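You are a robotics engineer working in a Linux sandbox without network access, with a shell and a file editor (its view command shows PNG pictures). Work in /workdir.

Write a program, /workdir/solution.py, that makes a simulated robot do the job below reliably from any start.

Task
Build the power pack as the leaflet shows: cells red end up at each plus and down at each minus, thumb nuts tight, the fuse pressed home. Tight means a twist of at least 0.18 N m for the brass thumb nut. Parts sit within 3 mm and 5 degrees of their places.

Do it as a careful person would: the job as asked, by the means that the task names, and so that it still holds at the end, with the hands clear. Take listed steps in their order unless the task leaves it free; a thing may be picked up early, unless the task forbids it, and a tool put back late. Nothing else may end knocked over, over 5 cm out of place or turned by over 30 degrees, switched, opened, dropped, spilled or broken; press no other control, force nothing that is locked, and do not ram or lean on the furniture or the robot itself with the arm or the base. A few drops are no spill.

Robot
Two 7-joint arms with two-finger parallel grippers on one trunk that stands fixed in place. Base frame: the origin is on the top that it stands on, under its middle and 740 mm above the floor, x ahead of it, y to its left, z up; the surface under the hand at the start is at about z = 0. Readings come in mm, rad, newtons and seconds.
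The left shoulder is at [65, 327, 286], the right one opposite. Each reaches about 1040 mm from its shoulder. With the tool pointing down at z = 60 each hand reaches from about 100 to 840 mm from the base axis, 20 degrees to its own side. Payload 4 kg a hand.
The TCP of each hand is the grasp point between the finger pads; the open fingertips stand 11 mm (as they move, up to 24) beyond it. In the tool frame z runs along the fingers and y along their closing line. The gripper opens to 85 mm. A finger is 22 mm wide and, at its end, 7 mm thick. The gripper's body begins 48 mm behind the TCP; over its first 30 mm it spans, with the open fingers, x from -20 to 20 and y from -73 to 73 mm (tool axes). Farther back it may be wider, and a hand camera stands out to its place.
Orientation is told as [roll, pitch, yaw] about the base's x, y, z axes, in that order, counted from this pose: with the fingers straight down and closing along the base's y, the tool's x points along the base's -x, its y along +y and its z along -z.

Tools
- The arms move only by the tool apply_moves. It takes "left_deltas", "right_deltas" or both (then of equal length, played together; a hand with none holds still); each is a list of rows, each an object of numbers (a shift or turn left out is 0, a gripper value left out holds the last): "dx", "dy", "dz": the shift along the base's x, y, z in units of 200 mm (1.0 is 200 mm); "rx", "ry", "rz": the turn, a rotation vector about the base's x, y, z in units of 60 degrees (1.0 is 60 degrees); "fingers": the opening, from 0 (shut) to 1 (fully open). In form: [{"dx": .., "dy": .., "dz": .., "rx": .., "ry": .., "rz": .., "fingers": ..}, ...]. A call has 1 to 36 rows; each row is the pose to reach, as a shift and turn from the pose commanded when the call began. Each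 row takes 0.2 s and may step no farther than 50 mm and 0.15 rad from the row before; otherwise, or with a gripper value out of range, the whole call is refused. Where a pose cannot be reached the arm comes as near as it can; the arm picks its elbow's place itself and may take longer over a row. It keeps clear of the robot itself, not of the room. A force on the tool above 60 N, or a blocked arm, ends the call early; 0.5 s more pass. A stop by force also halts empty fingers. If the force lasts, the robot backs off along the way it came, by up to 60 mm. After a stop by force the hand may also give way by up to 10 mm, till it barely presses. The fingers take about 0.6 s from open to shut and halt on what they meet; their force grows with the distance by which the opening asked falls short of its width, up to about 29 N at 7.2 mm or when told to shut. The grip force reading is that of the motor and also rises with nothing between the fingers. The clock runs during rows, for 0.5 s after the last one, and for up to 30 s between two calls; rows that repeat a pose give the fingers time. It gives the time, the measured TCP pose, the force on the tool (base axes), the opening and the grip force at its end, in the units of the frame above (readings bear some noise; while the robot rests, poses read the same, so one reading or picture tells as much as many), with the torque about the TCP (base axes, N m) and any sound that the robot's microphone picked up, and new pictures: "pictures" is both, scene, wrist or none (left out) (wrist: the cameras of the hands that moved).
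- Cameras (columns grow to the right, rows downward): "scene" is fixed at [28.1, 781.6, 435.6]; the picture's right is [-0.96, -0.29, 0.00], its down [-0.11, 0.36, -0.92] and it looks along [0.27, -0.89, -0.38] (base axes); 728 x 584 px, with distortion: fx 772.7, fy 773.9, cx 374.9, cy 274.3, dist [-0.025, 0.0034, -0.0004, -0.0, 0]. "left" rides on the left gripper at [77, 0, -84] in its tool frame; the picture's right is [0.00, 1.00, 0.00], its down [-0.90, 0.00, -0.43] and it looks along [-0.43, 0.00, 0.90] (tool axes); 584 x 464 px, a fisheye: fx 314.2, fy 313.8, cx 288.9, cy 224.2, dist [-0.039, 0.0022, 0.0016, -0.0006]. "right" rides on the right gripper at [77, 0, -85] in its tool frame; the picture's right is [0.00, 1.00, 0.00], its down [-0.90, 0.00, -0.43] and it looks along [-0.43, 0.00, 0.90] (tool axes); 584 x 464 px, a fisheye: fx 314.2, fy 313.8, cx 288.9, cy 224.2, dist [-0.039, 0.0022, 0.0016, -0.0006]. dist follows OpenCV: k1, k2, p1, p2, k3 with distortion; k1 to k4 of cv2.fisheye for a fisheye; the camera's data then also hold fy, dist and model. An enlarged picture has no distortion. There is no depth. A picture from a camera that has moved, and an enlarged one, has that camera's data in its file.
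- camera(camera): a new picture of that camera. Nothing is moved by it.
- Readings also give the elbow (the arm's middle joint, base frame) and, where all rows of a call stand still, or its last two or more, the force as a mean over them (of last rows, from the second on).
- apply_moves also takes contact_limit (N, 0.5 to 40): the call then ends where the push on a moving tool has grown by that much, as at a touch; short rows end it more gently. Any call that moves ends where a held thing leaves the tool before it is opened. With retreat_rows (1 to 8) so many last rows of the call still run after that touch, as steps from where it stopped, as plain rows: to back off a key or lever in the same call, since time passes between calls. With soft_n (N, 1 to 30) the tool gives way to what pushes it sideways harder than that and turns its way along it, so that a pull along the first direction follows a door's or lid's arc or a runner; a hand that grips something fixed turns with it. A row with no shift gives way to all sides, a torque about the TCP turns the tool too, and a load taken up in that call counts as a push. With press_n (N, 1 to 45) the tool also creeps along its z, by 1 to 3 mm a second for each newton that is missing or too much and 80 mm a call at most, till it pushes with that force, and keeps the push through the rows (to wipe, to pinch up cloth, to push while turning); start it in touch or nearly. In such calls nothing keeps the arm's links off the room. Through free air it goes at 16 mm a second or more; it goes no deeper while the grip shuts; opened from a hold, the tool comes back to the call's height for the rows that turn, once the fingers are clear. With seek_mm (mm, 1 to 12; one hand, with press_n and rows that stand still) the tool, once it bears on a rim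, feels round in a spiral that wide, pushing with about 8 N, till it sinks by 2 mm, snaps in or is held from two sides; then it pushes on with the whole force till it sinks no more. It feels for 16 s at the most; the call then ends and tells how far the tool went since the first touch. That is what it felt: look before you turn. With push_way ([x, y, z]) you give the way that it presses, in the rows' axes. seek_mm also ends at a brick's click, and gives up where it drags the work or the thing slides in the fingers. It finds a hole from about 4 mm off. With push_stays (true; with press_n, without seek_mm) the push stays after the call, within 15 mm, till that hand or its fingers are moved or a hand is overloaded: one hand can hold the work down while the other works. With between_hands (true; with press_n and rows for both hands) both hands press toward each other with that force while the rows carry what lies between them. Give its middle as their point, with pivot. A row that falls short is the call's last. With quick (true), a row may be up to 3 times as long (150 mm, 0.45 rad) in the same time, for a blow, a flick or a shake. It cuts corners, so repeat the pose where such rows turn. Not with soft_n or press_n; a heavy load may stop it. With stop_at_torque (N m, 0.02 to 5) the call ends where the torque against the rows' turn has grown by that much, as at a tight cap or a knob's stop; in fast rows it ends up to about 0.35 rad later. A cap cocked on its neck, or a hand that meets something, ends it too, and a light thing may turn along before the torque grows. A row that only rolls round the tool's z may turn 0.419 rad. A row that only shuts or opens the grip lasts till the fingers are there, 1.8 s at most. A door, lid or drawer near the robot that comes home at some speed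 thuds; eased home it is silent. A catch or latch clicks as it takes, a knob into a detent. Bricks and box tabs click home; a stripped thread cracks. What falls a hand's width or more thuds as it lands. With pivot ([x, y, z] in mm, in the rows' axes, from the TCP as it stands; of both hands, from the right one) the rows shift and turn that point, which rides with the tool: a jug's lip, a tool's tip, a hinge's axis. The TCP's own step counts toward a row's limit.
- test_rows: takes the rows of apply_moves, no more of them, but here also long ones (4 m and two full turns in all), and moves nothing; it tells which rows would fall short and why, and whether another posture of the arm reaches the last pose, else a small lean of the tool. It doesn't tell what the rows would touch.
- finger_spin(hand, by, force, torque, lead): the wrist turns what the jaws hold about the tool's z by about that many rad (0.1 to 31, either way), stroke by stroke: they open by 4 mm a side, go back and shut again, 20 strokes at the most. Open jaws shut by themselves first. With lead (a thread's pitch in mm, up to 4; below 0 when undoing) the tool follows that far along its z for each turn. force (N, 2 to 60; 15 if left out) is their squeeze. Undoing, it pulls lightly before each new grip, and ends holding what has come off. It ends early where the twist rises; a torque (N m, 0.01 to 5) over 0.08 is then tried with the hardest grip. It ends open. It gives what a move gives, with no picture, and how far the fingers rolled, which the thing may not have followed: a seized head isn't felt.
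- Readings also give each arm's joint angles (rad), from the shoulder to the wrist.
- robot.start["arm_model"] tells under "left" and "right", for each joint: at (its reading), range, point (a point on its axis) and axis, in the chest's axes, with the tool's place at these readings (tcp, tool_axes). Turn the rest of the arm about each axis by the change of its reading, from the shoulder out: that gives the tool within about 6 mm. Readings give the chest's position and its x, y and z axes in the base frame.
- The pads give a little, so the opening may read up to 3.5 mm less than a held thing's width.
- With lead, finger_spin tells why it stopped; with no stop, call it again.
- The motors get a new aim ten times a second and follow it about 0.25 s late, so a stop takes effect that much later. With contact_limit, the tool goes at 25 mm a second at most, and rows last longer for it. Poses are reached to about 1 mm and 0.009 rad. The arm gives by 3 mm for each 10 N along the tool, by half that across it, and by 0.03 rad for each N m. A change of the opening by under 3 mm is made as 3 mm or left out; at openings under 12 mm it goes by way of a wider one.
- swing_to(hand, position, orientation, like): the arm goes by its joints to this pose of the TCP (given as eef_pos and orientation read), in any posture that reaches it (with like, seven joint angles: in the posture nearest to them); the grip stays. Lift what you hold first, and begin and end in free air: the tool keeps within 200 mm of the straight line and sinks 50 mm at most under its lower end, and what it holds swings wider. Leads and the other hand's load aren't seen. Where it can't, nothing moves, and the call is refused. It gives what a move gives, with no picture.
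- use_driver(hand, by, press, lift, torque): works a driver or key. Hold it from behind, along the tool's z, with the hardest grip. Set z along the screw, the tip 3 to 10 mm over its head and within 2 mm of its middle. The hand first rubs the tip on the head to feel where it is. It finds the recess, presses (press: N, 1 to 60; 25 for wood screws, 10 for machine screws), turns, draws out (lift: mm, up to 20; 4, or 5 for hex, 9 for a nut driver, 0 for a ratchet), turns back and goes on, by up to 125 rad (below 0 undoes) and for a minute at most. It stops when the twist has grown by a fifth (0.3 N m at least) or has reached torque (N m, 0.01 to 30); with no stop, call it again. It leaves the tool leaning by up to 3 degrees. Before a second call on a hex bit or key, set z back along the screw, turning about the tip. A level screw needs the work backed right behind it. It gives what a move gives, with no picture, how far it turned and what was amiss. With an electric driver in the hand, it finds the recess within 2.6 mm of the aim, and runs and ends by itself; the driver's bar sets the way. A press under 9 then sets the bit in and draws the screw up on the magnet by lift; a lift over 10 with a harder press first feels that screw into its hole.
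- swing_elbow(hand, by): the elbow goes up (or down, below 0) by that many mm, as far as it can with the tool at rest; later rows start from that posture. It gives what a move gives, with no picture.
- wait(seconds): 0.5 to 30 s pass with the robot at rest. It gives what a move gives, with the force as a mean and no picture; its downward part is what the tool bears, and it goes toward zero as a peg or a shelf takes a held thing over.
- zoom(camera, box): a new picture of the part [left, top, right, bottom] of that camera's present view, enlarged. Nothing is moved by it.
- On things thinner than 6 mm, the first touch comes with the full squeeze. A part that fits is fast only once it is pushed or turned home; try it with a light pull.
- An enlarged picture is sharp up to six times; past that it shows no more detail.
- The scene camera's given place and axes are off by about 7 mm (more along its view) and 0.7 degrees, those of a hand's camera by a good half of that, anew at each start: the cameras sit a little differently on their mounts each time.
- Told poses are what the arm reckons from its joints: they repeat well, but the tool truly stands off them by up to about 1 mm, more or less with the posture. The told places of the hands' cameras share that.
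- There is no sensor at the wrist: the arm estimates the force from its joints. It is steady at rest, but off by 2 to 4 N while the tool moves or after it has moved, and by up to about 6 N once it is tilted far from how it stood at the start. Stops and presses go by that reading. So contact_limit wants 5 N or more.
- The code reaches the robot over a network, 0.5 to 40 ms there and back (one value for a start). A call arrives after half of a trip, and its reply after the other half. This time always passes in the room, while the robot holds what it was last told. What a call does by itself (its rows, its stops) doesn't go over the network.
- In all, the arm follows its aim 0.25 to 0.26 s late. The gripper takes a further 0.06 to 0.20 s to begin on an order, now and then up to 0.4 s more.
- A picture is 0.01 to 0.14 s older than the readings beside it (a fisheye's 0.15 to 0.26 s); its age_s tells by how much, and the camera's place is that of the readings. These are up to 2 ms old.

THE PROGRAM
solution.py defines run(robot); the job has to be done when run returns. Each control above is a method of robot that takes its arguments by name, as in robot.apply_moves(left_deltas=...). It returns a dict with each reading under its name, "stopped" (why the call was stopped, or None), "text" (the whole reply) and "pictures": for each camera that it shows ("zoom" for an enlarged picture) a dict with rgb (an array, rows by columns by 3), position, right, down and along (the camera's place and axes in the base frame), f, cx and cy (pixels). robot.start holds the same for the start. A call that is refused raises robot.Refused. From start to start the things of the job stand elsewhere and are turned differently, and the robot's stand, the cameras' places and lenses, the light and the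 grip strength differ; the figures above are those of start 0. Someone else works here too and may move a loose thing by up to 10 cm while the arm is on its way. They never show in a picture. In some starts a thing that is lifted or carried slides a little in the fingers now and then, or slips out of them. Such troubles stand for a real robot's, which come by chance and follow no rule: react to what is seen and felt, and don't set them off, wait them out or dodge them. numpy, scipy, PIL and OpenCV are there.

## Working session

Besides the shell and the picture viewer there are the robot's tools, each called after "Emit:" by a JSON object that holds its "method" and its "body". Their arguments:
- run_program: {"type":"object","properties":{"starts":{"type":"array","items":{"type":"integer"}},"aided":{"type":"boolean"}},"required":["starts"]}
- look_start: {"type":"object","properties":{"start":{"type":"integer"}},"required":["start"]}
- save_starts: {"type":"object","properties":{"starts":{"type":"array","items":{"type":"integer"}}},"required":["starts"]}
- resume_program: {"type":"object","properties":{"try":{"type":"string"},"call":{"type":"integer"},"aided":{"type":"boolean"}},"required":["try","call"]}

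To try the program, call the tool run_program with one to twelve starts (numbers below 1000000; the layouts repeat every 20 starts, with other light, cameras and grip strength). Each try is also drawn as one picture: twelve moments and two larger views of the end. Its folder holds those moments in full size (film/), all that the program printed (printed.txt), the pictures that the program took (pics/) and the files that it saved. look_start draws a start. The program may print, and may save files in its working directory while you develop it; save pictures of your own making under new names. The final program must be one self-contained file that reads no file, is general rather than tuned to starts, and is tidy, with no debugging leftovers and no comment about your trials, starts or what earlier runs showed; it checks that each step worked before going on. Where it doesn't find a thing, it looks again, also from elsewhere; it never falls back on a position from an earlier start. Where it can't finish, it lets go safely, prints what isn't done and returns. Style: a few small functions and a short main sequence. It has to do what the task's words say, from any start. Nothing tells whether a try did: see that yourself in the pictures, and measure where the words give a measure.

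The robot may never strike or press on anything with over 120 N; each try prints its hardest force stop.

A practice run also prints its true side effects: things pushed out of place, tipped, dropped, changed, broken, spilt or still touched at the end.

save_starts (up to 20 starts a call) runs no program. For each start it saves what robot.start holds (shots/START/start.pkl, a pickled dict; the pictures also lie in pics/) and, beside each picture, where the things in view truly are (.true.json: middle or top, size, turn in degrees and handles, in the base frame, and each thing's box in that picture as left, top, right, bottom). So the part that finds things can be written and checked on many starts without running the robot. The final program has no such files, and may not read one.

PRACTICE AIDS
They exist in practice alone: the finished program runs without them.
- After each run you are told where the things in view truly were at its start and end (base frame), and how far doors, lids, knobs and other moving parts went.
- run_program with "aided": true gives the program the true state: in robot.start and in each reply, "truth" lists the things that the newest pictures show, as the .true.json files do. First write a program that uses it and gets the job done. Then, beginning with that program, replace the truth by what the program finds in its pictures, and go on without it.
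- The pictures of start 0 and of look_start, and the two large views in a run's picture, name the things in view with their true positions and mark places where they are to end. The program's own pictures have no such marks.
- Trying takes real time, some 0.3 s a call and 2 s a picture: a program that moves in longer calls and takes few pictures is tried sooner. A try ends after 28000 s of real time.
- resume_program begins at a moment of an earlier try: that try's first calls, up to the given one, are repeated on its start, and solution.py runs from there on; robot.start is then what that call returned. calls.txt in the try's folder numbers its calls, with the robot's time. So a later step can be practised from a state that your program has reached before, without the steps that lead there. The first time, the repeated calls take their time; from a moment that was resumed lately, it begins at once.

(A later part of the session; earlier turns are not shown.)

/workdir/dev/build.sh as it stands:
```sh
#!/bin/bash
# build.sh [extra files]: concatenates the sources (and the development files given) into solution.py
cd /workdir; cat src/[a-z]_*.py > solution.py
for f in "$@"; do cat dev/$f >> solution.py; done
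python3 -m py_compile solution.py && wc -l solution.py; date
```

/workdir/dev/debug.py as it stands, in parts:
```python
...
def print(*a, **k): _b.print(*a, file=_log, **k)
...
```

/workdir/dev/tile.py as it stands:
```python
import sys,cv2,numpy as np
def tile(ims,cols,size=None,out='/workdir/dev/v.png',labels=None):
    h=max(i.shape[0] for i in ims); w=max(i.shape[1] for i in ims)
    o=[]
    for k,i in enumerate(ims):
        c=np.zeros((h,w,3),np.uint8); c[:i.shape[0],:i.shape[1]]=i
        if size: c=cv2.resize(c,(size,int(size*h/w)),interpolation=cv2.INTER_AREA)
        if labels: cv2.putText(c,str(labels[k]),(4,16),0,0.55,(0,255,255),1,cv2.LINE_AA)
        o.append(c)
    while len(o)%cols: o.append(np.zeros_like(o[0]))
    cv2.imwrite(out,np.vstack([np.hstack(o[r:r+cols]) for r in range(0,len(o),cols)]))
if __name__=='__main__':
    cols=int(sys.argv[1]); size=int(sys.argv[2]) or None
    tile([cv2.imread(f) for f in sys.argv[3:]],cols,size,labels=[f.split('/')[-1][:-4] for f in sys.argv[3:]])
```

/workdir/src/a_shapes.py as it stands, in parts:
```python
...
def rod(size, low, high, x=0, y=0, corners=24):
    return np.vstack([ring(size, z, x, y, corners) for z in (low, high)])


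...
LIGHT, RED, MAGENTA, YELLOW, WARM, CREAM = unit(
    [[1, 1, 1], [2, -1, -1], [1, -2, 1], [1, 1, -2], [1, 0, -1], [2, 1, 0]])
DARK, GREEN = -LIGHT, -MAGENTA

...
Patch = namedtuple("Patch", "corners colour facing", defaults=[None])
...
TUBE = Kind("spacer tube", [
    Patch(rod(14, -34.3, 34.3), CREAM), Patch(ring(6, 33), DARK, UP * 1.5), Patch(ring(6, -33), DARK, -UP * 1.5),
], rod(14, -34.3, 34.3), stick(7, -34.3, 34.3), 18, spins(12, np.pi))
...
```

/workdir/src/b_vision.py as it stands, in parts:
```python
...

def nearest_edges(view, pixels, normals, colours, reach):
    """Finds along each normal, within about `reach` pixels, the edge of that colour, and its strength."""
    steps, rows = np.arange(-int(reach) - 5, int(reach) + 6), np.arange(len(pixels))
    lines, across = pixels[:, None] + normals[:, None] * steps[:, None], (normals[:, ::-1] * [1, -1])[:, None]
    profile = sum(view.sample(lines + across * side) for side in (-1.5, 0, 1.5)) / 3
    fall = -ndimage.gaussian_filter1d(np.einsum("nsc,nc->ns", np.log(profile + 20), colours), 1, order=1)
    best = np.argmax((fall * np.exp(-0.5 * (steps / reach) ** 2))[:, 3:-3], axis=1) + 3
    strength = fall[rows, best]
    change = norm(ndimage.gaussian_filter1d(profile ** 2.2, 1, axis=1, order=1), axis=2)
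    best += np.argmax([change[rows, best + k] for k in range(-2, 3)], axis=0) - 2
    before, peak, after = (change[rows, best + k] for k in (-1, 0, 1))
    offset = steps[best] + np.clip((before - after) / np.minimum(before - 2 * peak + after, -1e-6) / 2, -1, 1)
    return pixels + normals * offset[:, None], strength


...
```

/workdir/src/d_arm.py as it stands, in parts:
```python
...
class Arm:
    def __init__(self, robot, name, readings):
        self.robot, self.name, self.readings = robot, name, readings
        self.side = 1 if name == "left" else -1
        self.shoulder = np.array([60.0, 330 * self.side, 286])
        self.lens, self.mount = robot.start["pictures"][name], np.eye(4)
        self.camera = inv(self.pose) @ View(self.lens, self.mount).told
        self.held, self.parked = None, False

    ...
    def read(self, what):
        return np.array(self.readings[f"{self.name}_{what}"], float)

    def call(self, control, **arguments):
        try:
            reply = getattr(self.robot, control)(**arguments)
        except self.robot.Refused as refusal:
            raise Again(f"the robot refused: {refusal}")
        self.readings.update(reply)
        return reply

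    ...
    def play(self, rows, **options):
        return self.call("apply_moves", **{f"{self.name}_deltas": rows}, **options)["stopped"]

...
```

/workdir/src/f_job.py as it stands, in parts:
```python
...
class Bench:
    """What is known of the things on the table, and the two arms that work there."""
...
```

```bash
cd /workdir; ls runs/007_start8 | head -80; ls runs/007_start8/pics | head; tail -40 runs/007_start8/log.txt | cut -c1-220; ls shots/0 shots/0/pics
```

```text
calls.txt
film
film.png
fit001.jpg
fit002.jpg
fit003.jpg
fit004.jpg
fit005.jpg
fit006.jpg
fit007.jpg
fit008.jpg
fit009.jpg
fit010.jpg
fit011.jpg
fit012.jpg
fit013.jpg
fit014.jpg
fit015.jpg
fit016.jpg
fit017.jpg
fit018.jpg
fit019.jpg
fit020.jpg
fit021.jpg
fit022.jpg
fit023.jpg
fit024.jpg
fit025.jpg
fit026.jpg
fit027.jpg
fit028.jpg
fit029.jpg
fit030.jpg
fit031.jpg
fit032.jpg
fit033.jpg
fit034.jpg
fit035.jpg
fit036.jpg
fit037.jpg
fit038.jpg
fit039.jpg
fit040.jpg
fit041.jpg
fit042.jpg
fit043.jpg
fit044.jpg
fit045.jpg
fit046.jpg
fit047.jpg
fit048.jpg
fit049.jpg
fit050.jpg
fit051.jpg
fit052.jpg
fit053.jpg
fit054.jpg
fit055.jpg
fit056.jpg
fit057.jpg
fit058.jpg
fit059.jpg
fit060.jpg
fit061.jpg
fit062.jpg
fit063.jpg
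fit064.jpg
fit065.jpg
log.txt
pics
printed.txt
solution.py
000_left.json
000_left.png
000_right.json
000_right.png
000_scene.json
000_scene.png
011_zoom.json
011_zoom.png
016_zoom.json
016_zoom.png
  #252 306.1 r apply n2  p[397.3 -48.  101.7] o[  0.9   0.3 111.4] F[-0.7  1.   0.5] M[-0.12  0.06 -0.14] w18.0/28.0
  #253 307.9 r apply n5 {'contact_limit': 8} p[398.3 -49.6  80.5] o[  1.   -0.1 110.9] F[-1.3 -0.2  2.1] M[-0.09 -0.01 -0.05] w18.0/27.6 stopped in row 5 (right hand): the force on the tool changed by as much as was aske
inserted [ 0.2 -0.9  1.4]
  #254 309.0 r apply n1  p[398.3 -49.6  80.4] o[  1.   -0.1 110.9] F[-0.9  0.3  2.1] M[-0.06 -0.04 -0.04] w26.9/0.2
  #255 310.6 r apply n5  p[397.9 -50.  130.1] o[  1.   -0.1 110.9] F[-0.6  0.2  0. ] M[-0.02  0.09 -0.11] w26.9/0.1
  fit58 cell s=0.97 at[396.73 -51.61  42.14] d[-0.06 -1.66  2.18] turn[-0.   0.   1.8] z[ 0. -0. -1.]
  fit59 cell s=0.97 at[396.7  -51.61  42.15] d[-0.09 -1.66  2.19] turn[0.  0.1 0.9] z[ 0. -0. -1.]
seated [[-0.   -0.   -1.  ]
 [39.03 17.35 42.48]]
TUBE
  test_rows right right hand would fall short: row 17, 18, 19 (row 17: joint 7 at its end (1 is at the shoulder); short by 15.0 mm and 1.169 rad; another posture of the arm reaches the last pose)
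  #259 313.6 r apply n1  p[397.9 -50.  129.8] o[  1.   -0.1 110.9] F[-0.8  0.1  0.1] M[-0.01  0.09 -0.1 ] w26.9/0.1
  #260 315.1 r apply n5  p[ 335.3 -206.   128.7] o[ 0.1  9.9 89.9] F[-1.4  1.   0.1] M[-0.19 -0.13  0.02] w26.9/0.0
  #261 315.9 r swing n0 {'by': 150} p[ 335.5 -205.5  128.6] o[ 0.2 10.  90. ] F[-1.7  0.6 -0.5] M[-0.1  -0.17  0.05] w26.9/0.1 [ 0.86  0.34  0.37  2.16  0.04  0.74 -2.11] [ 158. -225.  681.]
  #262 316.9 r apply n2  p[ 334.3 -205.4  128.5] o[-0.3  9.9 89.9] F[-1.1  0.8 -0.2] M[-0.15  0.01  0.03] w26.9/0.1
  fit60 spacer tube s=1.00 at[ 333.47 -214.55   42.89] d[-1.53  1.45  0.89] turn[ 0.  -0.   3.2] z[-0. -0.  1.]
  fit61 spacer tube s=1.00 at[ 333.47 -214.6    43.1 ] d[-1.53  1.4   1.1 ] turn[ 0.1 -0.1  2.5] z[-0. -0.  1.]
  #264 317.9 r apply n2  p[ 333.  -208.9  105.8] o[ 0.1 10.  93.2] F[-1.6  1.4  1.3] M[-0.24 -0.03  0.09] w26.9/0.0
  #265 318.8 r apply n2  p[ 333.1 -208.8  104.9] o[ 0.1  9.9 93.2] F[-1.1  0.8  1.2] M[-0.14  0.02  0.1 ] w26.9/0.0
  #266 319.7 r apply n2  p[ 333.9 -208.5  105.3] o[-0.3 10.2 93.2] F[-1.5  0.7  0.1] M[-0.22 -0.03  0.14] w26.9/0.0
  #267 321.4 r apply n4 {'contact_limit': 7} p[ 332.6 -212.    84.7] o[-0.3 10.2 93.2] F[-1.3  1.2  0.7] M[-0.21  0.    0.17] w26.9/0.1
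  #268 322.3 r apply n2  p[ 333.9 -211.6   84.6] o[ 0.3  9.8 93.3] F[-1.1  1.  -0.9] M[-0.25  0.    0.09] w26.9/0.0
  #269 323.3 r apply n2  p[ 332.7 -213.    84.8] o[-0.2  9.7 93.2] F[-1.2  0.7 -1.4] M[-0.15  0.02  0.03] w26.9/0.0
  #270 324.2 r apply n2  p[ 333.7 -211.7   84.5] o[-0.3 10.2 93.2] F[-1.5  0.4 -1.4] M[-0.12 -0.07  0.03] w26.9/0.0
  #271 325.5 r apply n1  p[ 333.7 -211.6   84.6] o[ 0.  10.2 93.2] F[-1.1  0.  -1.7] M[-0.05 -0.04  0.08] w13.6/27.9
  #272 326.8 r apply n4  p[ 333.3 -211.7  109.5] o[ 0.  10.2 93.2] F[-0.7  1.4 -1. ] M[-0.29  0.02 -0.08] w13.6/27.5
  #273 329.7 r apply n8  p[342.   43.9 183.1] o[  0.3  10.4 110.8] F[-0.7  1.3 -0.2] M[-0.22 -0.08 -0.12] w13.6/27.6
  #274 330.5 r swing n0 {'by': 150} p[341.9  43.9 182.9] o[  0.3  10.4 110.8] F[-0.8  1.4 -0.1] M[-0.23 -0.1  -0.13] w13.6/27.9 [ 1.15  0.57  0.21  1.52  0.04  1.17 -2.19] [ 159.1 -124.9  639. ]
  #275 331.5 r apply n2  p[340.5  44.3 181.7] o[ -0.4  10.  111.2] F[0.1 2.1 0.2] M[-0.25  0.02 -0.05] w13.6/27.8
  fit62 chassis s=0.96 at[365.18 -20.81  -1.07] d[-1.39  0.67 -0.66] turn[ 0.3  0.1 -0. ] z[-0.   -0.01  1.  ]
  fit63 spacer tube s=0.72 at[340.84  40.74 142.71] d[ 1.14  1.24 -2.58] turn[ 0.7 -0.5  0.1] z[-0.01 -0.02  1.  ]
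  #278 332.7 r apply n2  p[340.6  46.6 164.6] o[  0.5  10.6 111.4] F[-1.6  0.9  0.9] M[-0.16 -0.19  0.18] w13.6/27.5
  #279 333.6 r apply n2  p[340.5  46.6 164.5] o[  0.5  10.7 110.9] F[-1.9  0.5  1.1] M[-0.13 -0.25  0.18] w13.6/28.2
  #280 334.6 r apply n2  p[341.6  46.8 165.4] o[  0.5  10.2 111.4] F[-1.5  1.   0.9] M[-0.19 -0.17  0.13] w13.6/27.5
  #281 339.0 r apply n13 {'contact_limit': 8} p[341.2  45.   80.6] o[  0.5  10.2 111.4] F[-0.7 -0.2  2. ] M[-0.24  0.01  0.17] w13.6/28.0 stopped in row 13 (right hand): the force on the tool changed by as much as was as
inserted [ 0.4 -1.5  4.1]
  #282 339.9 r apply n1  p[341.1  45.1  80.5] o[  0.5  10.2 111.4] F[-0.6  0.8  1.3] M[-0.2   0.02  0.14] w22.4/0.0
  #283 341.6 r apply n5  p[341.5  45.4 130.1] o[  0.5  10.2 111.4] F[-0.9  0.6 -1. ] M[-0.19 -0.11 -0.07] w22.4/0.0
  fit64 spacer tube s=0.28 at[340.6   41.46  38.77] d[-0.07 -0.96  1.22] turn[ 0. -0. -1.] z[-0.   -0.01  1.  ]
  fit65 spacer tube s=0.28 at[340.41  42.47  38.65] d[-0.26  0.04  1.09] turn[ 1.7  0.3 -0.3] z[ 0.   -0.03  1.  ]
shots/0:
pics
start.pkl

shots/0/pics:
000_left.json
000_left.png
000_left.true.json
000_right.json
000_right.png
000_right.true.json
000_scene.json
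000_scene.png
000_scene.true.json
```

View /workdir/start0/pics/000_scene.png

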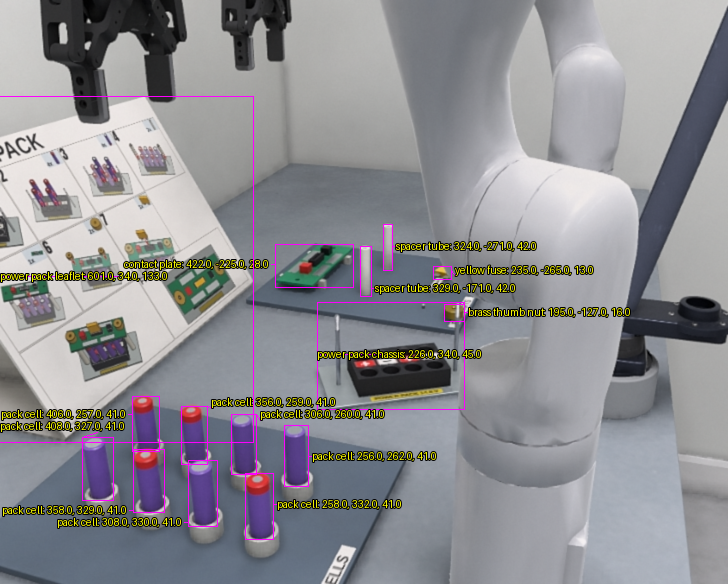

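```bash
cd /workdir/runs/007_start8; python3 ../../dev/tile.py 3 500 fit055.jpg fit056.jpg fit057.jpg fit058.jpg fit060.jpg fit062.jpg fit063.jpg fit064.jpg fit053.jpg; cat calls.txt | tail -5; cat printed.txt | tail -8
```

```text
280 334.6 s apply_moves
281 339.0 s apply_moves
282 339.9 s apply_moves
283 341.6 s apply_moves
284 341.6 s zoom
  File "solution.py", line 811, in run
    b.install(part, frame((x, 0, 4 + 34.3)), spins(12), STUD_TOP - 4)
    ~~~~~~~~~^^^^^^^^^^^^^^^^^^^^^^^^^^^^^^^^^^^^^^^^^^^^^^^^^^^^^^^^
  File "solution.py", line 742, in install
    got = self.measure(arm, Part(part.kind, self.chassis.pose @ seat))
  File "solution.py", line 678, in measure
    raise Again(f"the {part.kind.name} is not where it was")
<run_path>.Again: the spacer tube is not where it was
```

View /workdir/dev/v.png

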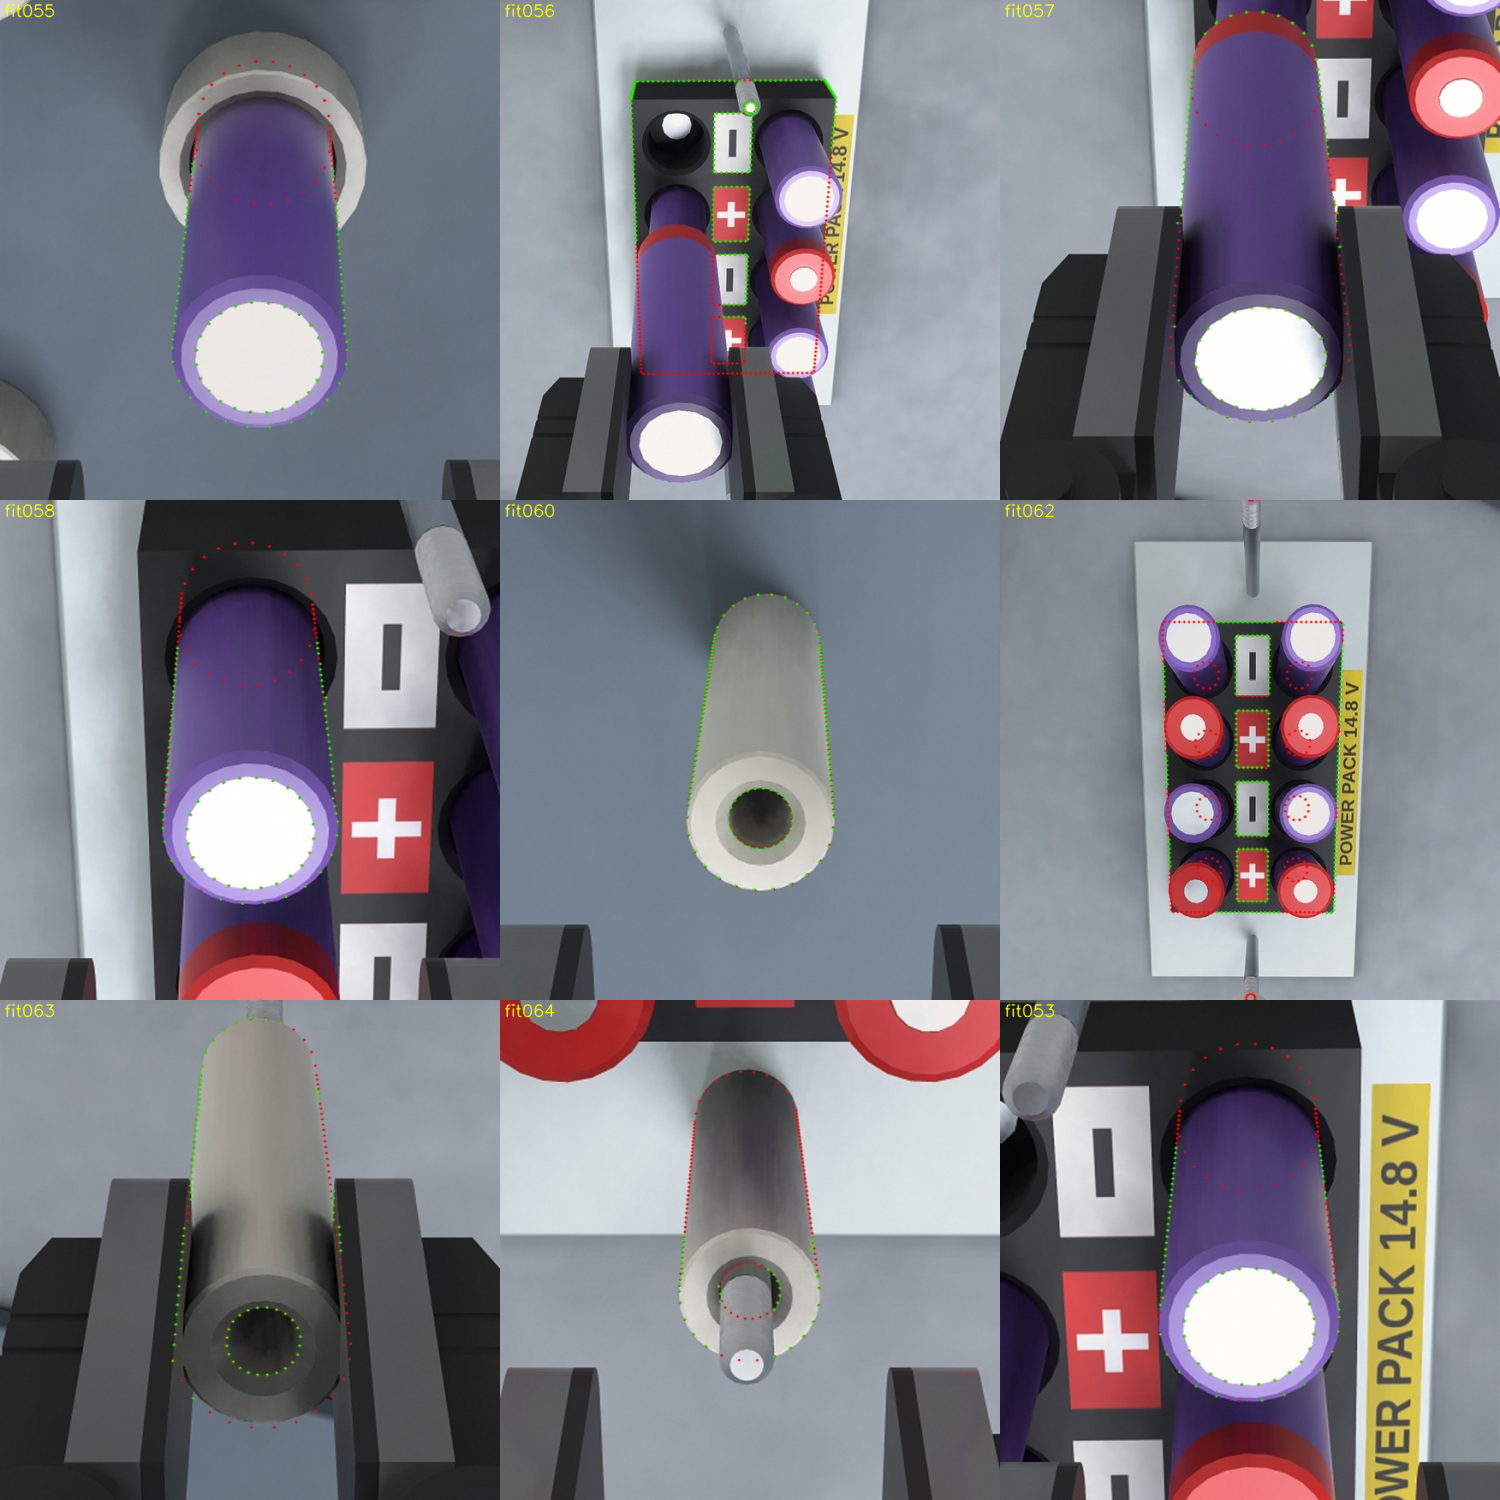

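```bash
cd /workdir; grep mount runs/007_start8/log.txt; 
python3 - <<'E'
import re
p='src/b_vision.py'; s=open(p).read()
s=s.replace('''    fall = -ndimage.gaussian_filter1d(np.einsum("nsc,nc->ns", np.log(profile + 20), colours), 1, order=1)
''','''    fall = contrast(-ndimage.gaussian_filter1d(np.log(profile + 20), 1, axis=1, order=1), colours[:, None])
''')
s=s.replace('''def nearest_edges(''','''def contrast(step, colours):
    """How much of a step in colour goes the expected way; where none is expected, any step counts."""
    return np.where(colours.any(axis=-1), np.sum(step * colours, axis=-1), norm(step, axis=-1) / 2)


def nearest_edges(''')
open(p,'w').write(s)
p='src/a_shapes.py'; s=open(p).read()
s=s.replace('DARK, GREEN = -LIGHT, -MAGENTA','DARK, GREEN, ANY = -LIGHT, -MAGENTA, np.zeros(3)')
s=s.replace('Patch(rod(14, -34.3, 34.3), CREAM)','Patch(rod(14, -34.3, 34.3), ANY)')
open(p,'w').write(s)
p='src/d_arm.py'; s=open(p).read()
s=s.replace('''self.lens, self.mount = robot.start["pictures"][name], np.eye(4)''','''self.lens, self.mount = self.call("camera", camera=name)["pictures"][name], np.eye(4)''')
open(p,'w').write(s)
E
cat > dev/exp2.py <<'E'
def run(robot):
    b = Bench(robot)
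    try: print(open('/workdir/dev/build.sh').read()[:20])
    except Exception as e: print('no file', e)
    arm = b.arms[1]
    for ax in ('dx', 'dy'):
        for d in [0] + [0.3] * 8 + [-0.3] * 8 + [0]:
            arm.play([{ax: d / 200}])
            print(ax, d, arm.read('joint angles') * 1000)
    for d in [5, -5, 5, -5]:
        arm.play([{'dx': d / 200}]); arm.play([{'dx': 0}] * 3)
E
dev/build.sh debug.py exp2.py
```

```text
mount [ 1.3  -2.92 -9.68] [ 0. -0.  0.] 0.13303990295386733
mount [-4.02 -0.67 -2.64] [-0.   -0.01 -0.  ] 0.13780832314978977
814 solution.py
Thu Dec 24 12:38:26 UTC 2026
```

Emit:
{"method": "resume_program", "body": {"try": "007_start8", "call": 283, "aided": true}}

```text
start 8: the program ran to its end; ended at 375 s after 46 calls; force stops 0; side effects: none; picture: runs/008_start8/film.png
truly, at the start (base frame, mm): power pack chassis middle [367.0, -23.0, 45.0], turned -69.0 degrees; pack cell middle [224.0, 274.0, 41.0], turned 28.0 degrees; pack cell middle [258.0, 218.0, 41.0], turned -85.0 degrees; pack cell middle [302.0, 292.0, 41.0], turned -85.0 degrees; pack cell middle [307.0, 222.0, 41.0], turned -85.0 degrees; pack cell middle [352.0, 296.0, 41.0], turned -85.0 degrees; pack cell middle [357.0, 226.0, 41.0], turned -85.0 degrees; pack cell middle [402.0, 300.0, 41.0], turned -85.0 degrees; pack cell middle [407.0, 230.0, 41.0], turned -85.0 degrees; contact plate middle [430.0, -266.0, 28.0], turned -90.0 degrees; spacer tube middle [335.0, -216.0, 42.0], turned -90.0 degrees; spacer tube middle [335.0, -316.0, 42.0], turned -90.0 degrees; brass thumb nut middle [228.0, -156.0, 16.0], turned -133.0 degrees; brass thumb nut middle [236.0, -316.0, 16.0], turned -100.0 degrees; yellow fuse middle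 [210.0, -264.0, 13.0], turned -142.0 degrees; power pack leaflet middle [602.0, 20.0, 133.0], turned -90.0 degrees
truly, at the end (base frame, mm): power pack chassis middle [367.0, -23.0, 45.0], turned -69.0 degrees; pack cell middle [388.0, -28.0, 40.0], turned -4.0 degrees; pack cell middle [398.0, -51.0, 40.0], turned -111.0 degrees; pack cell middle [364.0, -64.0, 40.0], turned -109.0 degrees; pack cell middle [380.0, -4.0, 40.0], turned -111.0 degrees; pack cell middle [355.0, -41.0, 40.0], turned -140.0 degrees; pack cell middle [371.0, 18.0, 40.0], turned -110.0 degrees; pack cell middle [346.0, -17.0, 40.0], turned 159.0 degrees; pack cell middle [338.0, 6.0, 40.0], turned -124.0 degrees; contact plate middle [430.0, -266.0, 28.0], turned -90.0 degrees; spacer tube middle [343.0, 40.0, 38.0], turned -71.0 degrees; spacer tube middle [335.0, -316.0, 42.0], turned -90.0 degrees; brass thumb nut middle [228.0, -156.0, 16.0], turned -133.0 degrees; brass thumb nut middle [236.0, -316.0, 16.0], turned -100.0 degrees; yellow fuse middle [210.0, -264.0, 13.0], turned -142.0 degrees; pack cells board middle [330.0, 259.0, 12.0], turned -85.0 degrees
```

```bash
cd /workdir; cut -c1-130 runs/008_start8/log.txt | paste - - | sed -e 's/ r apply n1 //; s/F\[.*w22.4\/0.[0-9]//' | cut -c1-170; head -3 runs/008_start8/log.txt
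```

```text
#!/bin/bash	# build.
  #3 342.4 p[341.4  45.3 130. ] o[  0.5  10.2 111.4] 	dx 0 [ 1143.   641.   206.  1583.    23.  1037. -2182.]
  #4 343.1 p[341.5  45.3 130.1] o[  0.5  10.2 111.4] 	dx 0.3 [ 1143.   641.   206.  1583.    23.  1037. -2182.]
  #5 343.8 p[341.4  45.3 130.1] o[  0.5  10.2 111.4] 	dx 0.3 [ 1143.   641.   206.  1583.    23.  1037. -2182.]
  #6 344.5 p[342.2  45.7 130.1] o[  0.5  10.2 111.4] 	dx 0.3 [ 1141.   642.   206.  1580.    23.  1037. -2180.]
  #7 345.2 p[342.1  45.7 130. ] o[  0.5  10.2 111.4] 	dx 0.3 [ 1143.   642.   206.  1580.    23.  1037. -2180.]
  #8 346.0 p[342.1  45.7 130.1] o[  0.5  10.2 111.4] 	dx 0.3 [ 1143.   642.   206.  1580.    23.  1037. -2180.]
  #9 346.7 p[342.1  45.7 130.1] o[  0.5  10.2 111.4] 	dx 0.3 [ 1143.   642.   206.  1580.    23.  1037. -2180.]
  #10 347.4 p[343.9  44.7 130. ] o[  0.5  10.2 111.4] 	dx 0.3 [ 1140.   642.   206.  1580.    23.  1037. -2178.]
  #11 348.1 p[343.8  44.7 130. ] o[  0.5  10.2 111.4] 	dx 0.3 [ 1140.   642.   206.  1580.    23.  1037. -2178.]
  #12 348.8 p[343.8  44.7 130. ] o[  0.5  10.2 111.4] 	dx -0.3 [ 1140.   642.   206.  1580.    23.  1037. -2178.]
  #13 349.6 p[343.8  44.7 130. ] o[  0.5  10.2 111.4] 	dx -0.3 [ 1140.   642.   206.  1580.    23.  1037. -2178.]
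  #14 350.3 p[342.4  45.7 129.9] o[  0.5  10.2 111.4] 	dx -0.3 [ 1143.   642.   206.  1580.    23.  1037. -2180.]
  #15 351.0 p[342.4  45.6 129.8] o[  0.5  10.2 111.4] 	dx -0.3 [ 1143.   642.   206.  1580.    23.  1037. -2180.]
  #16 351.7 p[342.4  45.6 129.8] o[  0.5  10.2 111.4] 	dx -0.3 [ 1143.   642.   206.  1580.    23.  1037. -2180.]
  #17 352.4 p[342.4  45.6 129.9] o[  0.5  10.2 111.4] 	dx -0.3 [ 1143.   642.   206.  1580.    23.  1037. -2180.]
  #18 353.1 p[341.3  45.4 129.9] o[  0.5  10.2 111.4] 	dx -0.3 [ 1145.   641.   206.  1583.    23.  1035. -2182.]
  #19 353.9 p[341.4  45.4 130. ] o[  0.5  10.2 111.4] 	dx -0.3 [ 1143.   641.   206.  1583.    23.  1037. -2182.]
  #20 354.6 p[341.4  45.4 129.9] o[  0.5  10.2 111.4] 	dx 0 [ 1143.   641.   206.  1583.    23.  1037. -2182.]
  #21 355.3 p[341.4  45.4 129.9] o[  0.5  10.2 111.4] 	dy 0 [ 1143.   641.   206.  1583.    23.  1037. -2182.]
  #22 356.0 p[341.4  45.4 129.9] o[  0.5  10.2 111.4] 	dy 0.3 [ 1143.   641.   206.  1583.    23.  1037. -2182.]
  #23 356.7 p[341.4  45.4 129.9] o[  0.5  10.2 111.4] 	dy 0.3 [ 1143.   641.   206.  1583.    23.  1037. -2182.]
  #24 357.5 p[341.1  46.5 130.1] o[  0.5  10.2 111.4] 	dy 0.3 [ 1145.   642.   206.  1580.    23.  1038. -2183.]
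  #25 358.2 p[341.2  46.4 130. ] o[  0.5  10.2 111.4] 	dy 0.3 [ 1145.   642.   206.  1580.    23.  1037. -2183.]
  #26 358.9 p[341.2  46.4 130. ] o[  0.5  10.2 111.4] 	dy 0.3 [ 1145.   642.   206.  1580.    23.  1037. -2183.]
  #27 359.6 p[341.   47.1 130. ] o[  0.5  10.2 111.4] 	dy 0.3 [ 1147.   644.   206.  1578.    23.  1038. -2183.]
  #28 360.3 p[341.2  46.7 130.1] o[  0.5  10.2 111.4] 	dy 0.3 [ 1145.   642.   206.  1578.    23.  1038. -2183.]
  #29 361.1 p[341.   47.8 130.2] o[  0.5  10.2 111.4] 	dy 0.3 [ 1147.   644.   206.  1576.    21.  1040. -2183.]
  #30 361.8 p[341.1  47.7 130.1] o[  0.5  10.2 111.4] 	dy -0.3 [ 1147.   644.   206.  1576.    21.  1040. -2183.]
  #31 362.5 p[341.4  46.8 130.1] o[  0.5  10.2 111.4] 	dy -0.3 [ 1145.   642.   206.  1578.    23.  1038. -2183.]
  #32 363.2 p[341.3  46.9 130.1] o[  0.5  10.2 111.4] 	dy -0.3 [ 1145.   642.   206.  1578.    23.  1038. -2183.]
  #33 363.9 p[341.3  46.9 130. ] o[  0.5  10.2 111.4] 	dy -0.3 [ 1145.   642.   206.  1578.    23.  1038. -2183.]
  #34 364.8 p[341.5  45.8 129.9] o[  0.5  10.2 111.4] 	dy -0.3 [ 1145.   642.   206.  1581.    23.  1037. -2182.]
  #35 365.5 p[341.5  45.9 130. ] o[  0.5  10.2 111.4] 	dy -0.3 [ 1145.   642.   206.  1581.    23.  1037. -2182.]
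  #36 366.2 p[341.5  45.9 129.9] o[  0.5  10.2 111.4] 	dy -0.3 [ 1145.   642.   206.  1581.    23.  1037. -2182.]
  #37 367.0 p[341.5  45.9 129.9] o[  0.5  10.2 111.4] 	dy -0.3 [ 1145.   642.   206.  1581.    23.  1037. -2182.]
  #38 367.7 p[341.5  45.9 129.9] o[  0.5  10.2 111.4] 	dy 0 [ 1145.   642.   206.  1581.    23.  1037. -2182.]
  #39 368.6 p[346.2  45.5 129.9] o[  0.5  10.2 111.4] 
  #41 370.5 p[341.1  45.1 129.8] o[  0.4  10.2 111.4] 
  #43 372.4 p[346.4  45.6 130.1] o[  0.5  10.2 111.4] 
  #45 374.2 p[341.2  45.1 130. ] o[  0.5  10.2 111.4] 
#!/bin/bash
# build.
  #3 342.4 r apply n1  p[341.4  45.3 130. ] o[  0.5  10.2 111.4] F[-0.7  0.6 -1. ] M[-0.18 -0.09 -0.08] w22.4/0.1
```

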